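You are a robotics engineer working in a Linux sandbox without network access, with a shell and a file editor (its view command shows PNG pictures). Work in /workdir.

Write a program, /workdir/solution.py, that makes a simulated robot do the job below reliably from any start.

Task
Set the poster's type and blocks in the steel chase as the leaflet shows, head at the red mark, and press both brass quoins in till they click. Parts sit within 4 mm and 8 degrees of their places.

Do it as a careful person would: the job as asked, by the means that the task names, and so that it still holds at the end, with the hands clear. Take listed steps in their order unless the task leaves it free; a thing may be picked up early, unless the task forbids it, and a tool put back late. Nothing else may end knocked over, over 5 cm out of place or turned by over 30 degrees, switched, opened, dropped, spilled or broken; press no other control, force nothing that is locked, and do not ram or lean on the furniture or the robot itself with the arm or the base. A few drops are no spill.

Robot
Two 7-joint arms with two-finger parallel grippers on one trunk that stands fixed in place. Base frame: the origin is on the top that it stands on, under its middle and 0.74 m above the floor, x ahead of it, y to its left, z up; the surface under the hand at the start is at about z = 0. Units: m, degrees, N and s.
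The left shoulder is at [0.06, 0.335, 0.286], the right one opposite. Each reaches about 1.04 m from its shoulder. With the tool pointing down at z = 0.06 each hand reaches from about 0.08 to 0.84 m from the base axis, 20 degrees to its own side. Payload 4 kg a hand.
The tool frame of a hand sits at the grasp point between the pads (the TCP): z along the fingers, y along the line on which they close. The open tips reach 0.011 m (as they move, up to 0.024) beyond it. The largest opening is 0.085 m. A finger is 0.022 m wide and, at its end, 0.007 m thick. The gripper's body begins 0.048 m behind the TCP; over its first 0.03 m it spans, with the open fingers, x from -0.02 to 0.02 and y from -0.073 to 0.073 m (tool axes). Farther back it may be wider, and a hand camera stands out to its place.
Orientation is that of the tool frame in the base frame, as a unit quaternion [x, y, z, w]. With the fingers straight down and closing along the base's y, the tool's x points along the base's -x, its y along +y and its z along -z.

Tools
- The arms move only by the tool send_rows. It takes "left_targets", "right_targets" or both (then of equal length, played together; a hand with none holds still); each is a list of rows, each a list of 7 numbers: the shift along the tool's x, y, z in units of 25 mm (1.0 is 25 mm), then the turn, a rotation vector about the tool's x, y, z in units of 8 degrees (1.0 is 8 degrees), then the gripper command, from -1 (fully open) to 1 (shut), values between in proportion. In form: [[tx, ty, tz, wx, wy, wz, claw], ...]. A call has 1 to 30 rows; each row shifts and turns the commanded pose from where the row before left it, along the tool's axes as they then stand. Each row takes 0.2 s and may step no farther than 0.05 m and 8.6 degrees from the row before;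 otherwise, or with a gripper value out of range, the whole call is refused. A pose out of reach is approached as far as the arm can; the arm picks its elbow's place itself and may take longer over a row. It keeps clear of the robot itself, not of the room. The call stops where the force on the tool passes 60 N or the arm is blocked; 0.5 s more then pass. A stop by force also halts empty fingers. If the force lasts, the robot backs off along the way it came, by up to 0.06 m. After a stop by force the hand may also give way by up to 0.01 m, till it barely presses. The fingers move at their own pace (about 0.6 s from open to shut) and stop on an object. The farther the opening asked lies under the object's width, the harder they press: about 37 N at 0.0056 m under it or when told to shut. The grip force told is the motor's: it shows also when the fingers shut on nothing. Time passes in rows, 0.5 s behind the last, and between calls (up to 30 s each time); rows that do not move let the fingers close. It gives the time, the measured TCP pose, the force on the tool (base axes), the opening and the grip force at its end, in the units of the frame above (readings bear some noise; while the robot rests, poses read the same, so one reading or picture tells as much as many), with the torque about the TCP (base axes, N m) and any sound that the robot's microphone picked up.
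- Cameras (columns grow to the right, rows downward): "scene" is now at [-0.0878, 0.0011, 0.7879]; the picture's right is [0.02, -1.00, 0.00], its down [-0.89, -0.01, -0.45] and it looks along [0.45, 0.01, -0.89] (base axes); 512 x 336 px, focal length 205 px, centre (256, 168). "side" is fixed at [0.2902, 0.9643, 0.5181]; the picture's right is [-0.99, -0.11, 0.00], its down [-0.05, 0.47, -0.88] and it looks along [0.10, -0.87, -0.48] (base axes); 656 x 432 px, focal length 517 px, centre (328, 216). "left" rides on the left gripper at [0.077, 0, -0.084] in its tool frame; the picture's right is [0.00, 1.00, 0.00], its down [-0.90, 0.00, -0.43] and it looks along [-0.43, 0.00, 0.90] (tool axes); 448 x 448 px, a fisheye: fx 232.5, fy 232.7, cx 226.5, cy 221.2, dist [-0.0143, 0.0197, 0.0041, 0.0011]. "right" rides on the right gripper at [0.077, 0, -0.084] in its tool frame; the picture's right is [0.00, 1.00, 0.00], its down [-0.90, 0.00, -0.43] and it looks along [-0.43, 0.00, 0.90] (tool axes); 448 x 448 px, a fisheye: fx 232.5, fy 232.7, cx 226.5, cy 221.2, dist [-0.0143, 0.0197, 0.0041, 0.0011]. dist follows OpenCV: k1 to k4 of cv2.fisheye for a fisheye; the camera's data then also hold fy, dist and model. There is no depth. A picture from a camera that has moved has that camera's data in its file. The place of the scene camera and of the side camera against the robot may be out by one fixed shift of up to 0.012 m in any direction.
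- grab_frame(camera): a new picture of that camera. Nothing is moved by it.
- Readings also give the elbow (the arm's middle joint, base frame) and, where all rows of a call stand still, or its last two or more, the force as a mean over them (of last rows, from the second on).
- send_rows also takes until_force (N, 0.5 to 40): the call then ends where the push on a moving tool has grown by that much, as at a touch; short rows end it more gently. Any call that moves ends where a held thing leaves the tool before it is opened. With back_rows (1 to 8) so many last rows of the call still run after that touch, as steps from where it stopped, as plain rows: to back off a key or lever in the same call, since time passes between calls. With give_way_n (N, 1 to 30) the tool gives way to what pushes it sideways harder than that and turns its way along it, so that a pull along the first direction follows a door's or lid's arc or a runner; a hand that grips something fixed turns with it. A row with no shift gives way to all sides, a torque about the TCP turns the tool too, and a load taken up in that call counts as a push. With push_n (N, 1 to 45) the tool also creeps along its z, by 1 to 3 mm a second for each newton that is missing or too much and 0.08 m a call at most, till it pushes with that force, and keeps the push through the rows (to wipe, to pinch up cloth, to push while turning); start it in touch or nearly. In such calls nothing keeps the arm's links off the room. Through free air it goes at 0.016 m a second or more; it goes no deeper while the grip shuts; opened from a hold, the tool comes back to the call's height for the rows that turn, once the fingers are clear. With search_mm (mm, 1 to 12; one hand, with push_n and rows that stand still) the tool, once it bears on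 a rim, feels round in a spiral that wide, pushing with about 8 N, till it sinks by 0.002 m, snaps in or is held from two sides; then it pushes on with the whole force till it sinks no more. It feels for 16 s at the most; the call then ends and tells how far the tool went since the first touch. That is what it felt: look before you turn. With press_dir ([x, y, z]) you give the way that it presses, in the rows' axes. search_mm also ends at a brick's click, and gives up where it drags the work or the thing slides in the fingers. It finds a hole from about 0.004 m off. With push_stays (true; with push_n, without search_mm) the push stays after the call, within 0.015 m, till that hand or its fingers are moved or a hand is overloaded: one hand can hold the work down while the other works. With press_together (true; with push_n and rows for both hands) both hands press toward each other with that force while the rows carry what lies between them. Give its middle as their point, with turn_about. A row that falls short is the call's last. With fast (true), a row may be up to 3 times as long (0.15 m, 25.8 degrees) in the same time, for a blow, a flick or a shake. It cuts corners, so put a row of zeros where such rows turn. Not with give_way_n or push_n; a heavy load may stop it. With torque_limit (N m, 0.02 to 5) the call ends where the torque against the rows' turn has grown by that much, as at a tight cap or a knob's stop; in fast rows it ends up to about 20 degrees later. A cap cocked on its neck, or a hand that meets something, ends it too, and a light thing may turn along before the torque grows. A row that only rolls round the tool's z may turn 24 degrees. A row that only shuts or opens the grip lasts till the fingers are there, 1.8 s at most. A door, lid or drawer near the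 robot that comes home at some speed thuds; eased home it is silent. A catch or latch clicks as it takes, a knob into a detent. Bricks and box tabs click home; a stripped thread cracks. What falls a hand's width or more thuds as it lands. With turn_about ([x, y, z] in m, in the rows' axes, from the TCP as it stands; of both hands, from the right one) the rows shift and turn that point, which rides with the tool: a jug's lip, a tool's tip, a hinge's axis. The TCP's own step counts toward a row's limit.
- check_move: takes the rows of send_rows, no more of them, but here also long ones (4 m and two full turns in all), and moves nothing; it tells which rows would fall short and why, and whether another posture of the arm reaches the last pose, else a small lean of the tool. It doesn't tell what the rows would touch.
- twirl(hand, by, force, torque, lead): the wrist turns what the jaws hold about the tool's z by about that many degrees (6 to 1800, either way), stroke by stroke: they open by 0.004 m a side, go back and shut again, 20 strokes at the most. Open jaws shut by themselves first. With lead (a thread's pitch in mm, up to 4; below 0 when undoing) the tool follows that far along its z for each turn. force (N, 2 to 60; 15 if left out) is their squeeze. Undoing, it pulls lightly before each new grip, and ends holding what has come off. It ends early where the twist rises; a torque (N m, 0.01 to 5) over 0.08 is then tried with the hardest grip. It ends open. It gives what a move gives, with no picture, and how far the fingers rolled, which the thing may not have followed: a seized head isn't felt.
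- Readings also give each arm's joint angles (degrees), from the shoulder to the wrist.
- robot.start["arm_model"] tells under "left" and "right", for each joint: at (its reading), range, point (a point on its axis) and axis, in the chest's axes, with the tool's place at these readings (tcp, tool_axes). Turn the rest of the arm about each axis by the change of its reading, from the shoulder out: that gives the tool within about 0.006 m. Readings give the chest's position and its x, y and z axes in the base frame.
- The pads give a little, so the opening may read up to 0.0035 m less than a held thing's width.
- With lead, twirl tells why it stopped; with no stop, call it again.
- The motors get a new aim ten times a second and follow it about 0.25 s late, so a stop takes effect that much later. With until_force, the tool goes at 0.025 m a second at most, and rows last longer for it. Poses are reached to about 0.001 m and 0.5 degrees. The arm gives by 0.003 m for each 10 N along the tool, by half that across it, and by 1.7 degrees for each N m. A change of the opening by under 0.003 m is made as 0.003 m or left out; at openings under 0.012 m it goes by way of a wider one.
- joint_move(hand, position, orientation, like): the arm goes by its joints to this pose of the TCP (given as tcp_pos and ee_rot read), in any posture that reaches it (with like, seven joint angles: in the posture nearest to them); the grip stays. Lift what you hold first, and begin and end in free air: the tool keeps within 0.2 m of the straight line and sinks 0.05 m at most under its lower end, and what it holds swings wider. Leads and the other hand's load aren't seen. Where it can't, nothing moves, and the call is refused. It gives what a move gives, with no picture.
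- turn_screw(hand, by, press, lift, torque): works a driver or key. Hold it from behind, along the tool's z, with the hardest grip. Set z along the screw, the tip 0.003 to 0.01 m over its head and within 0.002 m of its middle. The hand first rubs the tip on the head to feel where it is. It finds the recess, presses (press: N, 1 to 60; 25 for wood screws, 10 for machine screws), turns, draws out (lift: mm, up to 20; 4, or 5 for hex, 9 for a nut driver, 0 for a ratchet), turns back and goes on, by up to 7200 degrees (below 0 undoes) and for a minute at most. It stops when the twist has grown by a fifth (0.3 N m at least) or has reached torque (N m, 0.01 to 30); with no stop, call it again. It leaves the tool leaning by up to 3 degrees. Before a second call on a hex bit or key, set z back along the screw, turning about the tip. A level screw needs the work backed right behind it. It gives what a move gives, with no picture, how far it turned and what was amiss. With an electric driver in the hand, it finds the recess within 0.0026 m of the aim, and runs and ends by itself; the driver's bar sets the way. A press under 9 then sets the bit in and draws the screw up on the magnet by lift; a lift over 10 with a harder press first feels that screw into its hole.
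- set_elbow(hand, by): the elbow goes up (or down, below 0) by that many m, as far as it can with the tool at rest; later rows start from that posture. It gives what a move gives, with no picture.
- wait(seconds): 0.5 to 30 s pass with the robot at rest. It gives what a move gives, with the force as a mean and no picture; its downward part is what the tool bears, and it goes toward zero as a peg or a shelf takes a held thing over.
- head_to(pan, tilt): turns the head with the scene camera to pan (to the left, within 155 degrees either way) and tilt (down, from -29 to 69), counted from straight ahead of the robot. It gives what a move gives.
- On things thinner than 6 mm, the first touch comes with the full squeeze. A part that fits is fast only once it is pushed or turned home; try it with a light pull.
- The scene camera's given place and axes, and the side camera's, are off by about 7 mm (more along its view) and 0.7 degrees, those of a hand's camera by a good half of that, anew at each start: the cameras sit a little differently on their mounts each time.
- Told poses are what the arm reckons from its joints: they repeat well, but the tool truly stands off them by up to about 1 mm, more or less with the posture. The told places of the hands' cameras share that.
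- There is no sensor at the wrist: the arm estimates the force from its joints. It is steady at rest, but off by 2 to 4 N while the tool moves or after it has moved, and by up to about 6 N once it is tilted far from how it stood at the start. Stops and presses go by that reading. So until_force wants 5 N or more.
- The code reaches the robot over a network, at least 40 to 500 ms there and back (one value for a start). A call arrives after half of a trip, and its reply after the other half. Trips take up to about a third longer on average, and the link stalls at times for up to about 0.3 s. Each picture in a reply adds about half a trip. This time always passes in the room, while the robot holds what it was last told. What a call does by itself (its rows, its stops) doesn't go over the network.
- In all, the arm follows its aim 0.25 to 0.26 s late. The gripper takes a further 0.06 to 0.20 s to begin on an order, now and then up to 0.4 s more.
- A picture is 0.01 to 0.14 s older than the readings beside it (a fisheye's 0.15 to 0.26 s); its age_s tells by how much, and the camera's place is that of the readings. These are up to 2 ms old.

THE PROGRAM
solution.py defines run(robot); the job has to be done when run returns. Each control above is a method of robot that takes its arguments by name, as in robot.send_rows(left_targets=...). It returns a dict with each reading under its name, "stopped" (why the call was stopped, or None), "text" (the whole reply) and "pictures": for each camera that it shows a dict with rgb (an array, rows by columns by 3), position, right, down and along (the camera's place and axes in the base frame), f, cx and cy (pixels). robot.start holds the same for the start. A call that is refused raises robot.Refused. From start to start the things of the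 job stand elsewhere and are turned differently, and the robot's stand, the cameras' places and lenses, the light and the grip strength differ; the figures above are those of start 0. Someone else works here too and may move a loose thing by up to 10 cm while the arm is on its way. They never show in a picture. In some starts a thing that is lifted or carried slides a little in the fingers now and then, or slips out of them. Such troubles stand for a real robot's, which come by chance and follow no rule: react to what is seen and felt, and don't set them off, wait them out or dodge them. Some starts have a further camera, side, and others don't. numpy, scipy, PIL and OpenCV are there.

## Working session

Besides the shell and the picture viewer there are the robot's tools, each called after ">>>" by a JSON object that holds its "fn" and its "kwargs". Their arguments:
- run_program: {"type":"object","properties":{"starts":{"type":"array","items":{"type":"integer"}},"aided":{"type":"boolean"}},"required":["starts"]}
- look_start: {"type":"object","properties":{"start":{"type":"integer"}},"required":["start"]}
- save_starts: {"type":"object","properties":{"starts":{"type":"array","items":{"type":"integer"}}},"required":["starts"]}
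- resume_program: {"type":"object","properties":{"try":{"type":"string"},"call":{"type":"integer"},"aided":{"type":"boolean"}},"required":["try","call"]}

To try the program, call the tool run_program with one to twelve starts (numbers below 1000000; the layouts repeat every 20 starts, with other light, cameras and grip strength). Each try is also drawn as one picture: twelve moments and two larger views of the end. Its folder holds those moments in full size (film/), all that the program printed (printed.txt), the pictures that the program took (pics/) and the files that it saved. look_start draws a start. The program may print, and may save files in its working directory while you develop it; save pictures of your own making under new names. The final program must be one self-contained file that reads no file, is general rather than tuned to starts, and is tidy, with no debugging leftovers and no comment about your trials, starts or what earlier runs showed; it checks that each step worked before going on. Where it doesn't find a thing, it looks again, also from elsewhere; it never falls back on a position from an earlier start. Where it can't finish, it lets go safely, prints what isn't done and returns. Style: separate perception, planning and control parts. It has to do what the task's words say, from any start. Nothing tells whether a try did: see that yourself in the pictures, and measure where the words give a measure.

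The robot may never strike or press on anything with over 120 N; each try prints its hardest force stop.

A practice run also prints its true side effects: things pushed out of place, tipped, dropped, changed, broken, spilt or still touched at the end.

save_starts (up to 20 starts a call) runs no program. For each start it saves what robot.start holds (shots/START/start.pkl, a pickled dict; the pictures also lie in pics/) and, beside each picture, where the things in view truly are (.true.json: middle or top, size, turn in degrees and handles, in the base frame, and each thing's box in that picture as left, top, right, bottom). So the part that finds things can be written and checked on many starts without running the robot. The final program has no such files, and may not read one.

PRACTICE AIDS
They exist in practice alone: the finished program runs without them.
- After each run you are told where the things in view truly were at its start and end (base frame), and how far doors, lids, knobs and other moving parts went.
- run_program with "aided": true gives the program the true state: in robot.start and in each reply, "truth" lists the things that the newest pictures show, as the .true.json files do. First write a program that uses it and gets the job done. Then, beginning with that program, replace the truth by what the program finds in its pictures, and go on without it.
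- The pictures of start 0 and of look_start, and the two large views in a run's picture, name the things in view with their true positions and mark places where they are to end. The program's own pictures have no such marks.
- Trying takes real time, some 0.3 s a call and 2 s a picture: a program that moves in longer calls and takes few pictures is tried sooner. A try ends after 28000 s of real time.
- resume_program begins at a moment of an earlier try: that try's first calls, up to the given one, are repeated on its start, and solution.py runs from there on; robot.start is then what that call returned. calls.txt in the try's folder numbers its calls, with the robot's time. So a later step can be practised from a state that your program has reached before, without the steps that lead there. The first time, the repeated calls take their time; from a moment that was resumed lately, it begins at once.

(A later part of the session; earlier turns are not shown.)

View /workdir/runs/026_start125/film.png

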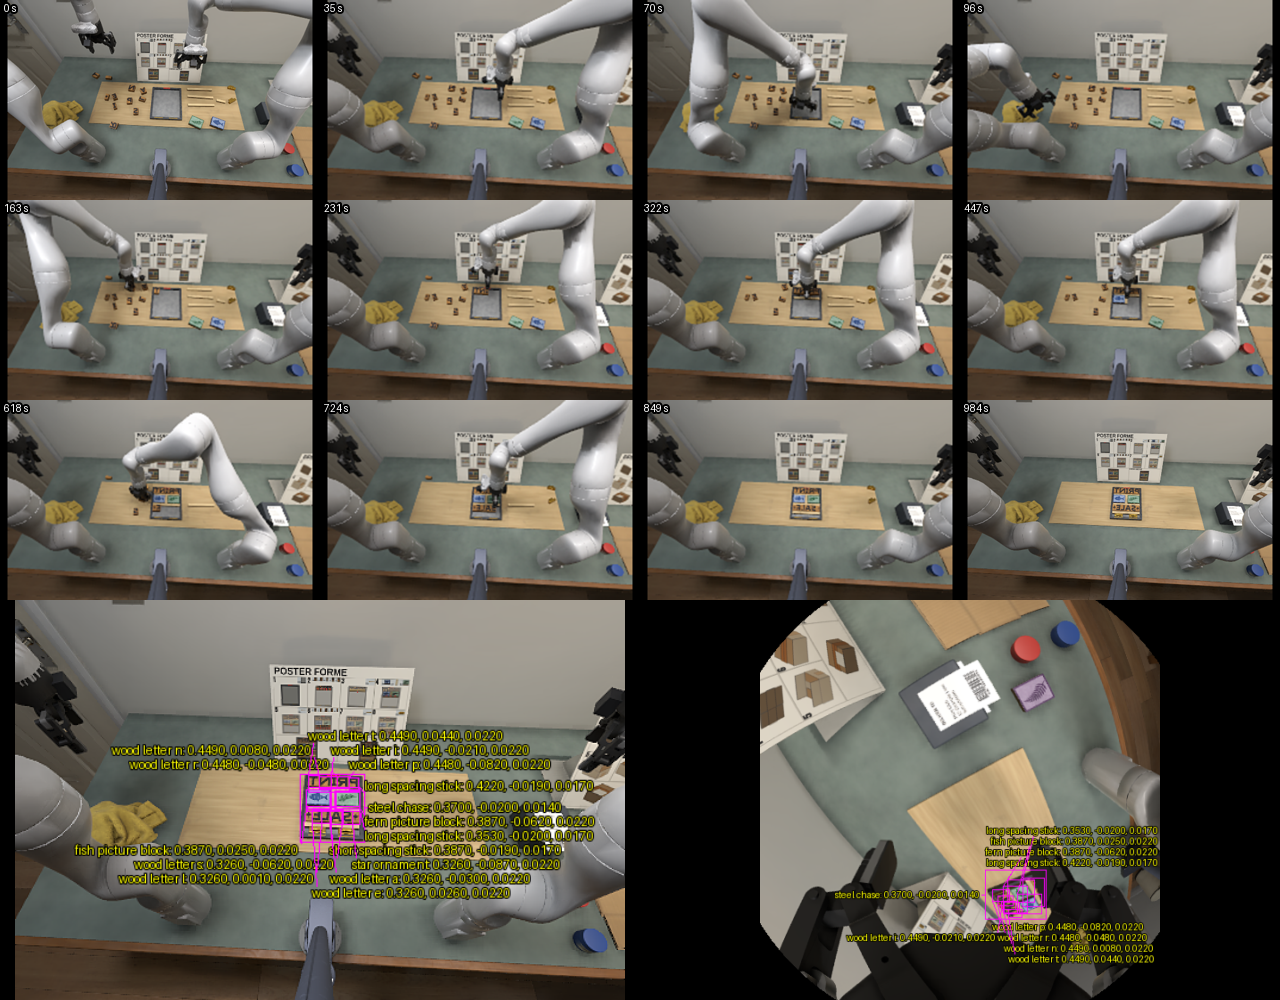

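```bash
cd /workdir && ls runs/026_start125 runs/026_start125/film; ls runs/026_start125/pics | tail -8; cat src/b_things.py
```

```text
runs/026_start125:
calls.txt
film
film.png
pics
printed.txt
solution.py

runs/026_start125/film:
00_0s.png
01_35s.png
02_70s.png
03_96s.png
04_163s.png
05_231s.png
06_322s.png
07_447s.png
08_618s.png
09_724s.png
10_849s.png
11_984s.png
649_right.json
649_right.png
659_right.json
659_right.png
662_right.json
662_right.png
665_right.json
665_right.png
# ======================================================================================
# The things: their shapes, and the forme that the leaflet shows
# ======================================================================================

TABLE, PAPER, BROWN, INK, PALE, BLUE, GREEN, BRASS, GLARE = MATERIALS = range(9)

# Points along edges. An outer edge shows where either of its two faces does, any other where
# both do. `dark` points to the darker side where that is known, and is zero elsewhere.
Edges = namedtuple("Edges", "points along face other_face outer dark")


def edge(start, end, spacing, face, other_face, outer=False, dark=(0, 0, 0)):
    start, end = np.array(start, float), np.array(end, float)
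    count = max(1, round(np.linalg.norm(end - start) / spacing))
    return [(start + (end - start) * (i + 0.5) / count, unit(end - start), face, other_face, outer, dark)
            for i in range(count)]


def box_edges(span, spacing):
    samples = []
    for axis, first, second in itertools.product(range(3), (0, 1), (0, 1)):
        a, b = (axis + 1) % 3, (axis + 2) % 3
        ends = np.zeros((2, 3))
        ends[:, axis], ends[:, a], ends[:, b] = span[axis], span[a][first], span[b][second]
        samples += edge(*ends, spacing, np.eye(3)[a] * (2 * first - 1), np.eye(3)[b] * (2 * second - 1), True)
    return samples


def outline_edges(outline, foot, top, spacing, darker=1):
    """The edges of a flat or raised figure that lies to the left of its outline."""
    samples = []
    for start, end in zip(outline, outline[1:] + outline[:1]):
        inward = np.cross(Z, unit(np.subtract((*end, 0), (*start, 0))))
        for height, wall in [(top, Z)] if top == foot else [(top, inward), (foot, -inward)]:
            samples += edge((*start, height), (*end, height), spacing, Z, wall, dark=darker * inward)
    return samples


def bundled(samples):
    return Edges(*(np.array(column) for column in zip(*samples)))


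def rectangle(left, right, low, high):
    return [(left, low), (right, low), (right, high), (left, high)]


def arc(x, y, radius, start, end):
    angles = np.radians(np.linspace(start, end, 9 if radius > 5 else 5))
    return [(x + radius * math.cos(angle), y + radius * math.sin(angle)) for angle in angles]


def half_turned(outline):
    return outline + [(-x, -y) for x, y in outline]


class Shape:
    """A kind of part. Its frame is in the middle of its body: x along the line, y to the head, z up."""

    def __init__(self, name, size, top, sides, figure=(), relief=0.0, knob=None, reversible=False):
        self.name, self.top, self.sides, self.reversible = name, top, sides, reversible
        self.figure, self.relief = figure, relief
        self.half = np.array(size) / 2
        width, length, height = self.half
        self.spans = [((-width, width), (-length, length), (-height, height))]
        if knob:
            self.spans.append(((-knob[0] / 2, knob[0] / 2), (-knob[1] / 2, knob[1] / 2), (height, height + knob[2])))
        self.solid = self.bulk = Boxes.spanning(*self.spans)
        if relief:
            raised = ((2 - width, width - 2), (3 - length, length - 3), (height, height + relief))
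            self.bulk = Boxes.spanning(*self.spans, raised)
        blank = np.ones((401, 401), np.uint8)
        if figure:
            cv2.fillPoly(blank, [np.round(np.array(line) * 5 + 200).astype(np.int32) for line in figure], 0)
        self.ink_distances = cv2.distanceTransform(blank, cv2.DIST_L2, 3) / 5
        self.is_stick, self.is_quoin = top == PALE, top == BRASS
        ways = (90,) if reversible else (90, -90)
        lengthwise, crosswise = (X, Y) if width > length else (Y, X)
        self.postures = [[np.eye(4)], [], []] if self.is_stick else [
            [np.eye(4)], [turn(way * lengthwise) for way in ways], [turn(way * crosswise) for way in ways + (180,)]]

    @functools.lru_cache(maxsize=None)
    def surface(self):
        """Points spread over the faces, with their normals, materials and shares of the area."""
        samples = []
        for span, axis, side in itertools.product(self.spans, range(3), (0, 1)):
            on_top = (axis, side) == (2, 1)
            spacing = 3.3 if on_top and self.figure else 7.0
            ticks = [np.linspace(low, high, 2 * round((high - low) / spacing) + 1)[1::2] for low, high in span]
            ticks[axis] = [span[axis][side]]
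            for point in np.array(list(itertools.product(*ticks))):
                raised = on_top and self.relief > 0 and self.inked(point)
                samples.append((point + raised * self.relief * Z, np.eye(3)[axis] * (2 * side - 1),
                                INK if raised else self.top if on_top else self.sides, spacing ** 2))
        return tuple(np.array(column) for column in zip(*samples))

    def inked(self, points, margin=0.0):
        cells = np.clip(np.round(points[..., :2] * 5 + 200), 0, 400).astype(int)
        return self.ink_distances[cells[..., 1], cells[..., 0]] <= margin

    @functools.lru_cache(maxsize=None)
    def edges(self, spacing=1.6):
        width, length, height = self.half
        samples = [sample for span in self.spans for sample in box_edges(span, spacing)]
        if self.relief:
            for outline in self.figure:
                samples += outline_edges(outline, height, height + self.relief, spacing)
        elif self.figure:
            border = rectangle(3.2 - width, width - 3.2, 3.2 - length, length - 3.2)
            samples += outline_edges(border[::-1], height - 0.8, height, spacing)
        return bundled(samples)

    def hides(self, points, eye):
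        hidden = self.solid.hide(points, eye)
        if self.relief and eye[2] > self.half[2] + self.relief:
            blur = ~self.inked(points, 1.0) * np.linalg.norm(eye) / 110
            for level in self.half[2] + self.relief * np.array([0.5, 0.99]):
                share = (level - points[:, 2]) / (eye[2] - points[:, 2])
                hidden |= (share > 0) & self.inked(points + share[:, None] * (eye - points), blur)
        return hidden


class Chase:
    """The steel frame. Its own frame is in the middle of its floor, y toward the red mark."""

    inner = np.array([80.25, 98.2])
    outer = np.array([92.3, 110.2])
    foot, rim = -4.5, 11.5
    head_mark = (-22.2, 22.2, 100.4, 110.2)
    quoin_marks = [(-66.2, -17.9, -106.6, -102.4), (17.9, 66.2, -106.6, -102.4)]

    def __init__(self):
        (x, y), (far_x, far_y), height = self.inner, self.outer, (self.foot, self.rim)
        self.solid = self.bulk = Boxes.spanning(
            ((-far_x, -x), (-far_y, far_y), height), ((x, far_x), (-far_y, far_y), height),
            ((-far_x, far_x), (-far_y, -y), height), ((-far_x, far_x), (y, far_y), height),
            ((-far_x, far_x), (-far_y, far_y), (self.foot, 0)))

    @functools.lru_cache(maxsize=None)
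    def edges(self, spacing=3.0):
        (x, y), (far_x, far_y) = self.inner, self.outer
        samples = outline_edges(rectangle(-far_x, far_x, -far_y, far_y), self.rim, self.rim, spacing, 0)
        samples += outline_edges(rectangle(-x, x, -y, y), self.rim, self.rim, spacing, 0)
        samples += outline_edges(rectangle(-x, x, -y, y), 0, 0, spacing, -1)
        for mark in [self.head_mark] + self.quoin_marks:
            samples += outline_edges(rectangle(*mark), self.rim + 0.1, self.rim + 0.1, spacing, 0)
        return bundled(samples)

    def hides(self, points, eye):
        return self.solid.hide(points, eye)


class OpenPads:
    """The outline of the two open finger pads in the tool's frame, as the hand's camera sees it."""

    @staticmethod
    def edges():
        samples = []
        for side in (-1, 1):
            inside, outside = 42.66 * side, 49.07 * side
            samples += edge((-10.9, inside, -20), (-10.9, inside, 6), 1, X, X, dark=X)
            samples += edge((-6, inside, 11.05), (6, inside, 11.05), 1, X, X, dark=-Z)
            samples += edge((11, inside + side, 7.6), (11, outside - side, 7.6), 0.5, X, X, dark=-Z)
            samples += edge((11, outside, 0), (11, outside, 6), 1, X, X, dark=-side * Y)
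        return bundled(samples)

    @staticmethod
    def hides(points, _eye):
        return np.zeros(len(points), bool)


def wood_type(name, width, *figure, reversible=False):
    return Shape(name, (width, 40, 20), BROWN, BROWN, figure, relief=3.0, reversible=reversible)


CHASE = Chase()
T = wood_type("letter T", 33.6, [(-3.75, -17), (3.75, -17), (3.75, 10), (14.6, 10), (14.6, 17), (-14.6, 17),
                                 (-14.6, 10), (-3.75, 10)])
N = wood_type("letter N", 38.9, half_turned([(-17.3, -17), (-9.7, -17), (9.8, 5.9), (9.8, -17), (17.3, -17)]),
              reversible=True)
I = wood_type("letter I", 18.8, half_turned([(-7.2, -17), (7.2, -17), (7.2, -10.7), (3.75, -10.7), (3.75, 10.7),
                                             (7.2, 10.7)]), reversible=True)
R = wood_type("letter R", 35.2, [(-15.3, -17), (-7.2, -17), (2.8, -5), (8, -5), (8, -17), (15.4, -17), (15.4, 17)]
              + arc(-3.3, 6, 11.1, 90, 254), [(8, 10), (8, 2)] + arc(-3.3, 6, 4.1, 270, 90))
P = wood_type("letter P", 32.0, [(6.4, -5), (6.4, -17), (13.9, -17), (13.9, 17)] + arc(-2.3, 6, 11.1, 90, 270),
              [(6.4, 10), (6.4, 2)] + arc(-2.3, 6, 4.1, 270, 90))
E = wood_type("letter E", 26.4, [(-11.1, -17), (11.1, -17), (11.1, 17), (-11.1, 17), (-11.1, 10), (3.6, 10),
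                                 (3.6, 3.3), (-8, 3.3), (-8, -3.3), (3.6, -3.3), (3.6, -10), (-11.1, -10)])
L = wood_type("letter L", 24.9, [(-10.3, -17), (10.3, -17), (10.3, 17), (2.8, 17), (2.8, -10), (-10.3, -10)])
A = wood_type("letter A", 36.0, [(-15.7, -17), (-8.2, -17), (-6, -10.2), (6, -10.2), (8.2, -17), (15.7, -17),
                                 (4.7, 17), (-4.7, 17)], [(-3.9, -3.7), (0, 8.4), (3.9, -3.7)])
S = wood_type("letter S", 27.8, half_turned([(11.6, -17), (11.6, -10)] + arc(-1.2, -6.75, 3.35, 270, 90)
                                            + arc(1.2, 6.75, 10.35, -90, 90)), reversible=True)
STAR = wood_type("star ornament", 21.2, half_turned([(0, -14), (2.4, -3.3), (8.8, 0), (2.4, 3.3)]), reversible=True)
FISH = Shape("fish block", (72, 54, 23), BLUE, BROWN,
             [[(-29, 0), (-22, -6.8), (-14, -11), (-4, -11.9), (2.3, -17), (2, -10), (17, -1.3), (29, -11), (25, 0),
               (29, 11), (17, 1.3), (4.5, 8.9), (1.9, 18.8), (-7.5, 11.9), (-14, 11), (-22, 6.8)]])
FERN = Shape("fern block", (72, 54, 23), GREEN, BROWN,
             [[(-24, -7.5), (-14, -12), (-8, -9.5), (-1, -4), (8, 1), (28, 6.3), (19, 11.5), (4, 14), (-10, 12),
               (-21, 8), (-26.5, 3)]])
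LONG_STICK = Shape("long stick", (159, 14, 14), PALE, PALE, reversible=True)
SHORT_STICK = Shape("short stick", (14.6, 54, 14), PALE, PALE, reversible=True)
QUOIN = Shape("quoin", (48, 17.7, 14), BRASS, BRASS, knob=(27.3, 10, 11), reversible=True)

# The leaflet's steps from the head down, each line from left to right as seen from the foot.
LEAFLET = [[T, N, I, R, P], [LONG_STICK], [FISH, SHORT_STICK, FERN], [LONG_STICK],
           [STAR, E, L, A, S, STAR], [LONG_STICK], [QUOIN, QUOIN]]
BOARD_TOP = 6.0
```

```bash
cd /workdir && cat > endsheet.py <<'E'
import sys, glob, os
from PIL import Image, ImageDraw
dirs = sorted(glob.glob(f'runs/{sys.argv[1]}_start*'))
sheet = Image.new('RGB', (4*448, 2*448))
for i, d in enumerate(dirs):
    pics = sorted(glob.glob(d+'/pics/*.png'), key=lambda p: int(os.path.basename(p).split('_')[0]))
    im = Image.open(pics[-3]).convert('RGB').crop((84,40,364,320)).resize((448,448), Image.LANCZOS)
    ImageDraw.Draw(im).text((4,4), d, fill='red')
    sheet.paste(im, (i%4*448, i//4*448))
sheet.save('/tmp/ends.png')
E
python3 endsheet.py 026; for d in runs/026_*; do echo $d $(grep -ci "snap" $d/calls.txt) $(grep -ci "thud" $d/calls.txt); done; tail -5 runs/026_start125/calls.txt
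```

```text
runs/026_start120 0 0
runs/026_start121 0 0
runs/026_start122 0 0
runs/026_start123 0 0
runs/026_start124 0 0
runs/026_start125 0 0
runs/026_start126 0 0
612 974.3 s grab_frame
613 976.6 s send_rows
614 977.7 s send_rows
615 977.9 s check_move
616 984.0 s send_rows
```

View /tmp/ends.png

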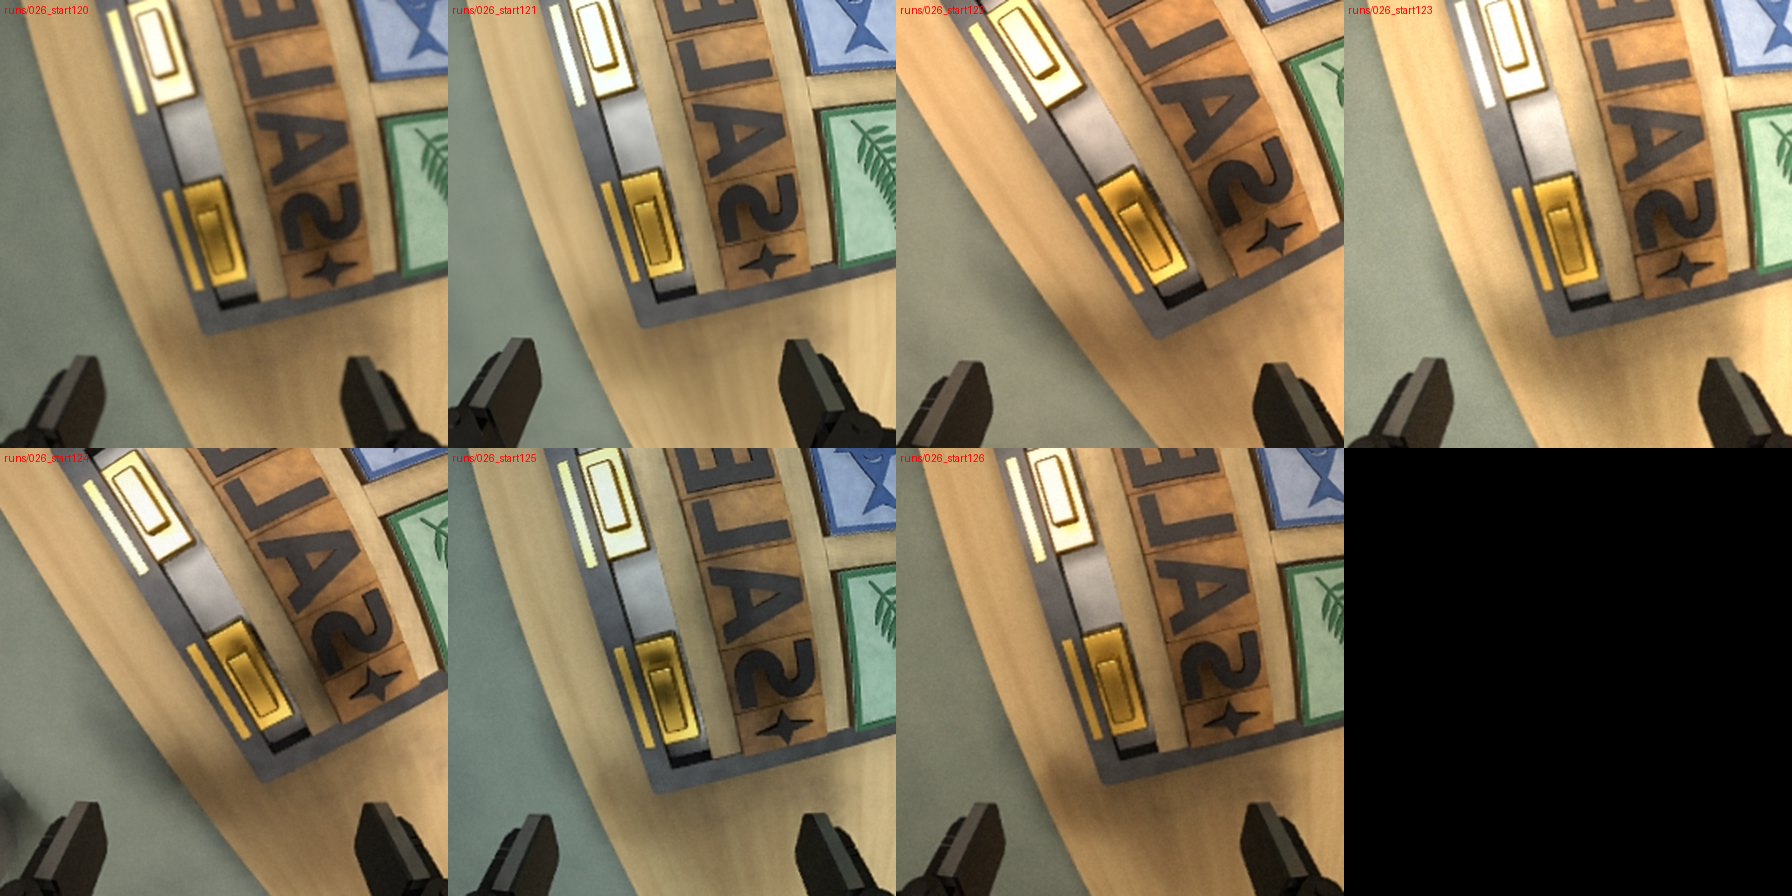

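>>> {"fn": "run_program", "kwargs": {"starts": [127,128,129,130,131,132,133]}}

```text
start 127: the program ran to its end; ended at 865 s after 607 calls; force stops 0; side effects: none; picture: runs/027_start127/film.png
truly, at the start (base frame, m): steel chase middle [0.385, -0.137, 0.014], turned -87.0 degrees; wood letter p middle [0.381, 0.089, 0.018], turned -40.0 degrees; wood letter r middle [0.291, 0.133, 0.018], turned 3.0 degrees; wood letter i middle [0.239, 0.203, 0.018], turned -121.0 degrees; wood letter n middle [0.465, 0.105, 0.018], turned -97.0 degrees; wood letter t middle [0.514, 0.325, 0.017], turned -58.0 degrees; long spacing stick middle [0.48, -0.33, 0.013], turned -89.0 degrees; fern picture block middle [0.289, -0.323, 0.018], turned 178.0 degrees; short spacing stick middle [0.343, -0.551, 0.013], turned -146.0 degrees; fish picture block middle [0.28, -0.405, 0.018], turned -87.0 degrees; long spacing stick middle [0.422, -0.33, 0.013], turned -92.0 degrees; star ornament middle [0.568, 0.203, 0.012], turned 33.0 degrees; wood letter s middle [0.228, 0.023, 0.018], turned 9.0 degrees; wood letter a middle [0.449, 0.039, 0.018], turned -113.0 degrees; wood letter l middle [0.37, 0.03, 0.018], turned -93.0 degrees; wood letter e middle [0.37, 0.18, 0.018], turned -99.0 degrees
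truly, at the end (base frame, m): steel chase middle [0.385, -0.137, 0.014], turned -87.0 degrees; wood letter p middle [0.467, -0.195, 0.022], turned -87.0 degrees; wood letter r middle [0.465, -0.161, 0.022], turned -87.0 degrees; wood letter i middle [0.464, -0.134, 0.022], turned -87.0 degrees; wood letter n middle [0.462, -0.105, 0.022], turned -87.0 degrees; wood letter t middle [0.46, -0.069, 0.022], turned -87.0 degrees; long spacing stick middle [0.436, -0.133, 0.017], turned -87.0 degrees; fern picture block middle [0.405, -0.178, 0.022], turned -87.0 degrees; short spacing stick middle [0.402, -0.135, 0.017], turned 92.0 degrees; fish picture block middle [0.4, -0.092, 0.022], turned -87.0 degrees; long spacing stick middle [0.369, -0.137, 0.017], turned -87.0 degrees; star ornament middle [0.345, -0.207, 0.022], turned -87.0 degrees; wood letter s middle [0.344, -0.182, 0.022], turned 93.0 degrees; wood letter a middle [0.342, -0.15, 0.022], turned -87.0 degrees; wood letter l middle [0.341, -0.119, 0.022], turned -87.0 degrees; wood letter e middle [0.339, -0.093, 0.022], turned -87.0 degrees
Trying the short stick again: stopped in row 15 (right hand): the held thing left the tool
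Trying the quoin again: stopped in row 12 (right hand): the held thing left the tool
The forme is set and both quoins have clicked.

start 128: the program ran to its end; ended at 1089 s after 606 calls; force stops 0; side effects: none; picture: runs/027_start128/film.png
truly, at the start (base frame, m): steel chase middle [0.37, 0.08, 0.014], turned -90.0 degrees; wood letter p middle [0.37, 0.305, 0.018], turned -84.0 degrees; wood letter r middle [0.204, 0.376, 0.015], turned 25.0 degrees; wood letter i middle [0.275, 0.418, 0.018], turned -23.0 degrees; wood letter n middle [0.465, 0.305, 0.018], turned -97.0 degrees; wood letter t middle [0.564, 0.476, 0.012], turned 20.0 degrees; long spacing stick middle [0.501, -0.104, 0.013], turned 85.0 degrees; fern picture block middle [0.272, -0.074, 0.018], turned 33.0 degrees; short spacing stick middle [0.389, -0.349, 0.013], turned 30.0 degrees; fish picture block middle [0.256, -0.196, 0.018], turned -177.0 degrees; long spacing stick middle [0.422, -0.13, 0.013], turned -92.0 degrees; star ornament middle [0.411, 0.517, 0.018], turned -19.0 degrees; wood letter s middle [0.23, 0.24, 0.018], turned -78.0 degrees; wood letter a middle [0.465, 0.23, 0.018], turned -86.0 degrees; wood letter l middle [0.37, 0.23, 0.018], turned -93.0 degrees; wood letter e middle [0.422, 0.396, 0.018], turned -103.0 degrees
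truly, at the end (base frame, m): steel chase middle [0.37, 0.08, 0.014], turned -90.0 degrees; wood letter p middle [0.449, 0.018, 0.022], turned -90.0 degrees; wood letter r middle [0.449, 0.051, 0.022], turned -90.0 degrees; wood letter i middle [0.449, 0.078, 0.022], turned -90.0 degrees; wood letter n middle [0.449, 0.107, 0.022], turned -90.0 degrees; wood letter t middle [0.449, 0.144, 0.022], turned -90.0 degrees; long spacing stick middle [0.422, 0.08, 0.017], turned 90.0 degrees; fern picture block middle [0.388, 0.036, 0.022], turned -90.0 degrees; short spacing stick middle [0.388, 0.081, 0.017], turned 90.0 degrees; fish picture block middle [0.388, 0.124, 0.022], turned -90.0 degrees; long spacing stick middle [0.299, 0.079, 0.017], turned -90.0 degrees; star ornament middle [0.327, 0.15, 0.022], turned -90.0 degrees; wood letter s middle [0.327, 0.037, 0.022], turned -90.0 degrees; wood letter a middle [0.326, 0.069, 0.022], turned -90.0 degrees; wood letter l middle [0.326, 0.1, 0.022], turned -90.0 degrees; wood letter e middle [0.327, 0.126, 0.022], turned -90.0 degrees
Trying the letter A again: the grip is not as wide as the part
The forme is set and both quoins have clicked.

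start 129: the program ran to its end; ended at 1012 s after 666 calls; force stops 0; side effects: none; picture: runs/027_start129/film.png
truly, at the start (base frame, m): steel chase middle [0.37, 0.08, 0.014], turned -90.0 degrees; wood letter p middle [0.37, 0.305, 0.018], turned -84.0 degrees; wood letter r middle [0.255, 0.297, 0.018], turned -12.0 degrees; wood letter i middle [0.281, 0.424, 0.018], turned -7.0 degrees; wood letter n middle [0.465, 0.305, 0.018], turned -97.0 degrees; wood letter t middle [0.489, 0.528, 0.016], turned 124.0 degrees; long spacing stick middle [0.508, -0.076, 0.013], turned -91.0 degrees; fern picture block middle [0.235, -0.096, 0.018], turned -161.0 degrees; short spacing stick middle [0.483, -0.245, 0.013], turned -161.0 degrees; fish picture block middle [0.209, -0.254, 0.016], turned -77.0 degrees; long spacing stick middle [0.422, -0.13, 0.013], turned -92.0 degrees; star ornament middle [0.58, 0.442, 0.012], turned -98.0 degrees; wood letter s middle [0.117, 0.205, 0.012], turned 90.0 degrees; wood letter a middle [0.465, 0.23, 0.018], turned -86.0 degrees; wood letter l middle [0.393, 0.218, 0.018], turned 102.0 degrees; wood letter e middle [0.397, 0.403, 0.018], turned -38.0 degrees
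truly, at the end (base frame, m): steel chase middle [0.37, 0.081, 0.014], turned -90.0 degrees; wood letter p middle [0.449, 0.018, 0.022], turned -90.0 degrees; wood letter r middle [0.449, 0.052, 0.022], turned -90.0 degrees; wood letter i middle [0.449, 0.079, 0.022], turned -90.0 degrees; wood letter n middle [0.449, 0.108, 0.022], turned -90.0 degrees; wood letter t middle [0.449, 0.144, 0.022], turned -90.0 degrees; long spacing stick middle [0.422, 0.081, 0.017], turned -90.0 degrees; fern picture block middle [0.388, 0.037, 0.022], turned -90.0 degrees; short spacing stick middle [0.388, 0.082, 0.017], turned -90.0 degrees; fish picture block middle [0.388, 0.125, 0.022], turned -90.0 degrees; long spacing stick middle [0.299, 0.08, 0.017], turned -90.0 degrees; star ornament middle [0.326, 0.012, 0.022], turned 90.0 degrees; wood letter s middle [0.326, 0.038, 0.022], turned 90.0 degrees; wood letter a middle [0.327, 0.07, 0.022], turned -90.0 degrees; wood letter l middle [0.327, 0.101, 0.022], turned -90.0 degrees; wood letter e middle [0.327, 0.127, 0.022], turned -90.0 degrees
Trying the letter E again: stopped in row 8 (left hand): the held thing left the tool
Trying the star ornament again: stopped in row 7 (left hand): the held thing left the tool
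Trying the quoin again: stopped in row 15 (right hand): the held thing left the tool
The forme is set and both quoins have clicked.

start 130: the program ran to its end; ended at 960 s after 599 calls; force stops 0; side effects: none; picture: runs/027_start130/film.png
truly, at the start (base frame, m): steel chase middle [0.32, -0.07, 0.014], turned -90.0 degrees; wood letter p middle [0.32, 0.155, 0.018], turned -84.0 degrees; wood letter r middle [0.251, 0.176, 0.018], turned 111.0 degrees; wood letter i middle [0.297, 0.281, 0.018], turned -135.0 degrees; wood letter n middle [0.415, 0.155, 0.018], turned -97.0 degrees; wood letter t middle [0.426, 0.339, 0.018], turned -130.0 degrees; long spacing stick middle [0.43, -0.28, 0.013], turned -89.0 degrees; fern picture block middle [0.202, -0.219, 0.018], turned -115.0 degrees; short spacing stick middle [0.16, -0.396, 0.011], turned -40.0 degrees; fish picture block middle [0.251, -0.363, 0.018], turned -119.0 degrees; long spacing stick middle [0.372, -0.28, 0.013], turned -92.0 degrees; star ornament middle [0.365, 0.298, 0.018], turned -158.0 degrees; wood letter s middle [0.138, 0.088, 0.012], turned 95.0 degrees; wood letter a middle [0.415, 0.08, 0.018], turned -86.0 degrees; wood letter l middle [0.343, 0.093, 0.018], turned -36.0 degrees; wood letter e middle [0.367, 0.233, 0.018], turned -38.0 degrees
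truly, at the end (base frame, m): steel chase middle [0.32, -0.07, 0.014], turned -90.0 degrees; wood letter p middle [0.398, -0.132, 0.022], turned -90.0 degrees; wood letter r middle [0.398, -0.098, 0.022], turned -90.0 degrees; wood letter i middle [0.398, -0.071, 0.022], turned -90.0 degrees; wood letter n middle [0.398, -0.042, 0.022], turned -90.0 degrees; wood letter t middle [0.399, -0.006, 0.022], turned -90.0 degrees; long spacing stick middle [0.371, -0.07, 0.017], turned -90.0 degrees; fern picture block middle [0.337, -0.114, 0.022], turned -90.0 degrees; short spacing stick middle [0.337, -0.069, 0.017], turned 90.0 degrees; fish picture block middle [0.338, -0.025, 0.022], turned -90.0 degrees; long spacing stick middle [0.249, -0.07, 0.017], turned -90.0 degrees; star ornament middle [0.276, -0.137, 0.022], turned -90.0 degrees; wood letter s middle [0.276, -0.113, 0.022], turned 90.0 degrees; wood letter a middle [0.276, -0.08, 0.022], turned -90.0 degrees; wood letter l middle [0.276, -0.049, 0.022], turned -90.0 degrees; wood letter e middle [0.276, -0.024, 0.022], turned -90.0 degrees
Trying the star ornament again: stopped in row 8 (right hand): the held thing left the tool
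The forme is set and both quoins have clicked.

start 131: the program ran to its end; ended at 1036 s after 588 calls; force stops 0; side effects: none; picture: runs/027_start131/film.png
truly, at the start (base frame, m): steel chase middle [0.37, -0.12, 0.014], turned -90.0 degrees; wood letter p middle [0.387, 0.092, 0.018], turned 50.0 degrees; wood letter r middle [0.32, 0.107, 0.018], turned 64.0 degrees; wood letter i middle [0.351, 0.252, 0.018], turned -43.0 degrees; wood letter n middle [0.485, 0.078, 0.018], turned -173.0 degrees; wood letter t middle [0.487, 0.342, 0.015], turned 137.0 degrees; long spacing stick middle [0.501, -0.34, 0.013], turned 76.0 degrees; fern picture block middle [0.218, -0.278, 0.018], turned 2.0 degrees; short spacing stick middle [0.252, -0.547, 0.013], turned 176.0 degrees; fish picture block middle [0.243, -0.412, 0.018], turned 172.0 degrees; long spacing stick middle [0.422, -0.33, 0.013], turned -92.0 degrees; star ornament middle [0.558, 0.149, 0.012], turned -137.0 degrees; wood letter s middle [0.296, 0.036, 0.018], turned -161.0 degrees; wood letter a middle [0.476, 0.015, 0.018], turned -27.0 degrees; wood letter l middle [0.37, 0.03, 0.018], turned -93.0 degrees; wood letter e middle [0.411, 0.159, 0.018], turned 9.0 degrees
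truly, at the end (base frame, m): steel chase middle [0.37, -0.12, 0.014], turned -90.0 degrees; wood letter p middle [0.449, -0.183, 0.022], turned -90.0 degrees; wood letter r middle [0.449, -0.148, 0.022], turned -90.0 degrees; wood letter i middle [0.449, -0.121, 0.022], turned -90.0 degrees; wood letter n middle [0.449, -0.092, 0.022], turned 90.0 degrees; wood letter t middle [0.449, -0.056, 0.022], turned -90.0 degrees; long spacing stick middle [0.422, -0.119, 0.017], turned 90.0 degrees; fern picture block middle [0.388, -0.163, 0.022], turned -90.0 degrees; short spacing stick middle [0.388, -0.118, 0.017], turned -90.0 degrees; fish picture block middle [0.388, -0.075, 0.022], turned -90.0 degrees; long spacing stick middle [0.354, -0.119, 0.017], turned -90.0 degrees; star ornament middle [0.327, -0.188, 0.022], turned -90.0 degrees; wood letter s middle [0.327, -0.162, 0.022], turned 90.0 degrees; wood letter a middle [0.327, -0.13, 0.022], turned -90.0 degrees; wood letter l middle [0.327, -0.099, 0.022], turned -90.0 degrees; wood letter e middle [0.327, -0.074, 0.022], turned -90.0 degrees
The forme is set and both quoins have clicked.

start 132: the program ran to its end; ended at 976 s after 672 calls; force stops 0; side effects: none; picture: runs/027_start132/film.png
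truly, at the start (base frame, m): steel chase middle [0.32, -0.07, 0.014], turned -90.0 degrees; wood letter p middle [0.358, 0.144, 0.018], turned 169.0 degrees; wood letter r middle [0.259, 0.146, 0.018], turned -157.0 degrees; wood letter i middle [0.186, 0.243, 0.018], turned 107.0 degrees; wood letter n middle [0.415, 0.155, 0.018], turned -97.0 degrees; wood letter t middle [0.465, 0.314, 0.018], turned 148.0 degrees; long spacing stick middle [0.43, -0.28, 0.013], turned -89.0 degrees; fern picture block middle [0.18, -0.222, 0.018], turned 90.0 degrees; short spacing stick middle [0.313, -0.384, 0.013], turned 98.0 degrees; fish picture block middle [0.199, -0.428, 0.018], turned -127.0 degrees; long spacing stick middle [0.372, -0.28, 0.013], turned -92.0 degrees; star ornament middle [0.326, 0.301, 0.018], turned -101.0 degrees; wood letter s middle [0.093, 0.08, 0.012], turned -113.0 degrees; wood letter a middle [0.397, 0.062, 0.018], turned 179.0 degrees; wood letter l middle [0.32, 0.08, 0.018], turned -93.0 degrees; wood letter e middle [0.359, 0.225, 0.018], turned 171.0 degrees
truly, at the end (base frame, m): steel chase middle [0.32, -0.07, 0.014], turned -90.0 degrees; wood letter p middle [0.399, -0.132, 0.022], turned -90.0 degrees; wood letter r middle [0.399, -0.098, 0.022], turned -90.0 degrees; wood letter i middle [0.399, -0.071, 0.022], turned -90.0 degrees; wood letter n middle [0.399, -0.042, 0.022], turned -90.0 degrees; wood letter t middle [0.399, -0.006, 0.022], turned -90.0 degrees; long spacing stick middle [0.372, -0.069, 0.017], turned -90.0 degrees; fern picture block middle [0.338, -0.112, 0.022], turned -90.0 degrees; short spacing stick middle [0.338, -0.069, 0.017], turned 90.0 degrees; fish picture block middle [0.337, -0.025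, 0.022], turned -90.0 degrees; long spacing stick middle [0.249, -0.07, 0.017], turned -90.0 degrees; star ornament middle [0.276, 0.0, 0.022], turned -90.0 degrees; wood letter s middle [0.276, -0.113, 0.022], turned -90.0 degrees; wood letter a middle [0.277, -0.08, 0.022], turned -90.0 degrees; wood letter l middle [0.276, -0.049, 0.022], turned -90.0 degrees; wood letter e middle [0.276, -0.024, 0.022], turned -90.0 degrees
Trying the fish block again: stopped in row 7 (right hand): the held thing left the tool
The forme is set and both quoins have clicked.

start 133: the program ran to its end; ended at 905 s after 623 calls; force stops 0; side effects: none; picture: runs/027_start133/film.png
truly, at the start (base frame, m): steel chase middle [0.37, 0.03, 0.014], turned -90.0 degrees; wood letter p middle [0.37, 0.255, 0.018], turned -84.0 degrees; wood letter r middle [0.207, 0.201, 0.016], turned -41.0 degrees; wood letter i middle [0.293, 0.364, 0.018], turned -169.0 degrees; wood letter n middle [0.465, 0.255, 0.018], turned -97.0 degrees; wood letter t middle [0.443, 0.386, 0.018], turned 93.0 degrees; long spacing stick middle [0.491, -0.156, 0.013], turned 68.0 degrees; fern picture block middle [0.231, -0.158, 0.018], turned -134.0 degrees; short spacing stick middle [0.289, -0.403, 0.013], turned 19.0 degrees; fish picture block middle [0.222, -0.256, 0.018], turned 10.0 degrees; long spacing stick middle [0.422, -0.18, 0.013], turned -92.0 degrees; star ornament middle [0.539, 0.346, 0.012], turned -7.0 degrees; wood letter s middle [0.297, 0.165, 0.018], turned -166.0 degrees; wood letter a middle [0.465, 0.18, 0.018], turned -86.0 degrees; wood letter l middle [0.37, 0.18, 0.018], turned -93.0 degrees; wood letter e middle [0.37, 0.33, 0.018],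 turned -99.0 degrees
truly, at the end (base frame, m): steel chase middle [0.37, 0.03, 0.014], turned -90.0 degrees; wood letter p middle [0.449, -0.032, 0.022], turned -90.0 degrees; wood letter r middle [0.449, 0.002, 0.022], turned -90.0 degrees; wood letter i middle [0.449, 0.029, 0.022], turned 90.0 degrees; wood letter n middle [0.449, 0.058, 0.022], turned -90.0 degrees; wood letter t middle [0.449, 0.094, 0.022], turned -90.0 degrees; long spacing stick middle [0.422, 0.031, 0.017], turned 90.0 degrees; fern picture block middle [0.388, -0.013, 0.022], turned -90.0 degrees; short spacing stick middle [0.388, 0.031, 0.017], turned 90.0 degrees; fish picture block middle [0.388, 0.075, 0.022], turned -90.0 degrees; long spacing stick middle [0.3, 0.03, 0.017], turned -90.0 degrees; star ornament middle [0.326, -0.037, 0.022], turned -90.0 degrees; wood letter s middle [0.326, -0.012, 0.022], turned -90.0 degrees; wood letter a middle [0.327, 0.02, 0.022], turned -90.0 degrees; wood letter l middle [0.327, 0.051, 0.022], turned -90.0 degrees; wood letter e middle [0.327, 0.076, 0.022], turned -90.0 degrees
Trying the letter T again: stopped in row 9 (left hand): the held thing left the tool
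Trying the star ornament again: stopped in row 10 (left hand): the held thing left the tool
The forme is set and both quoins have clicked.
```

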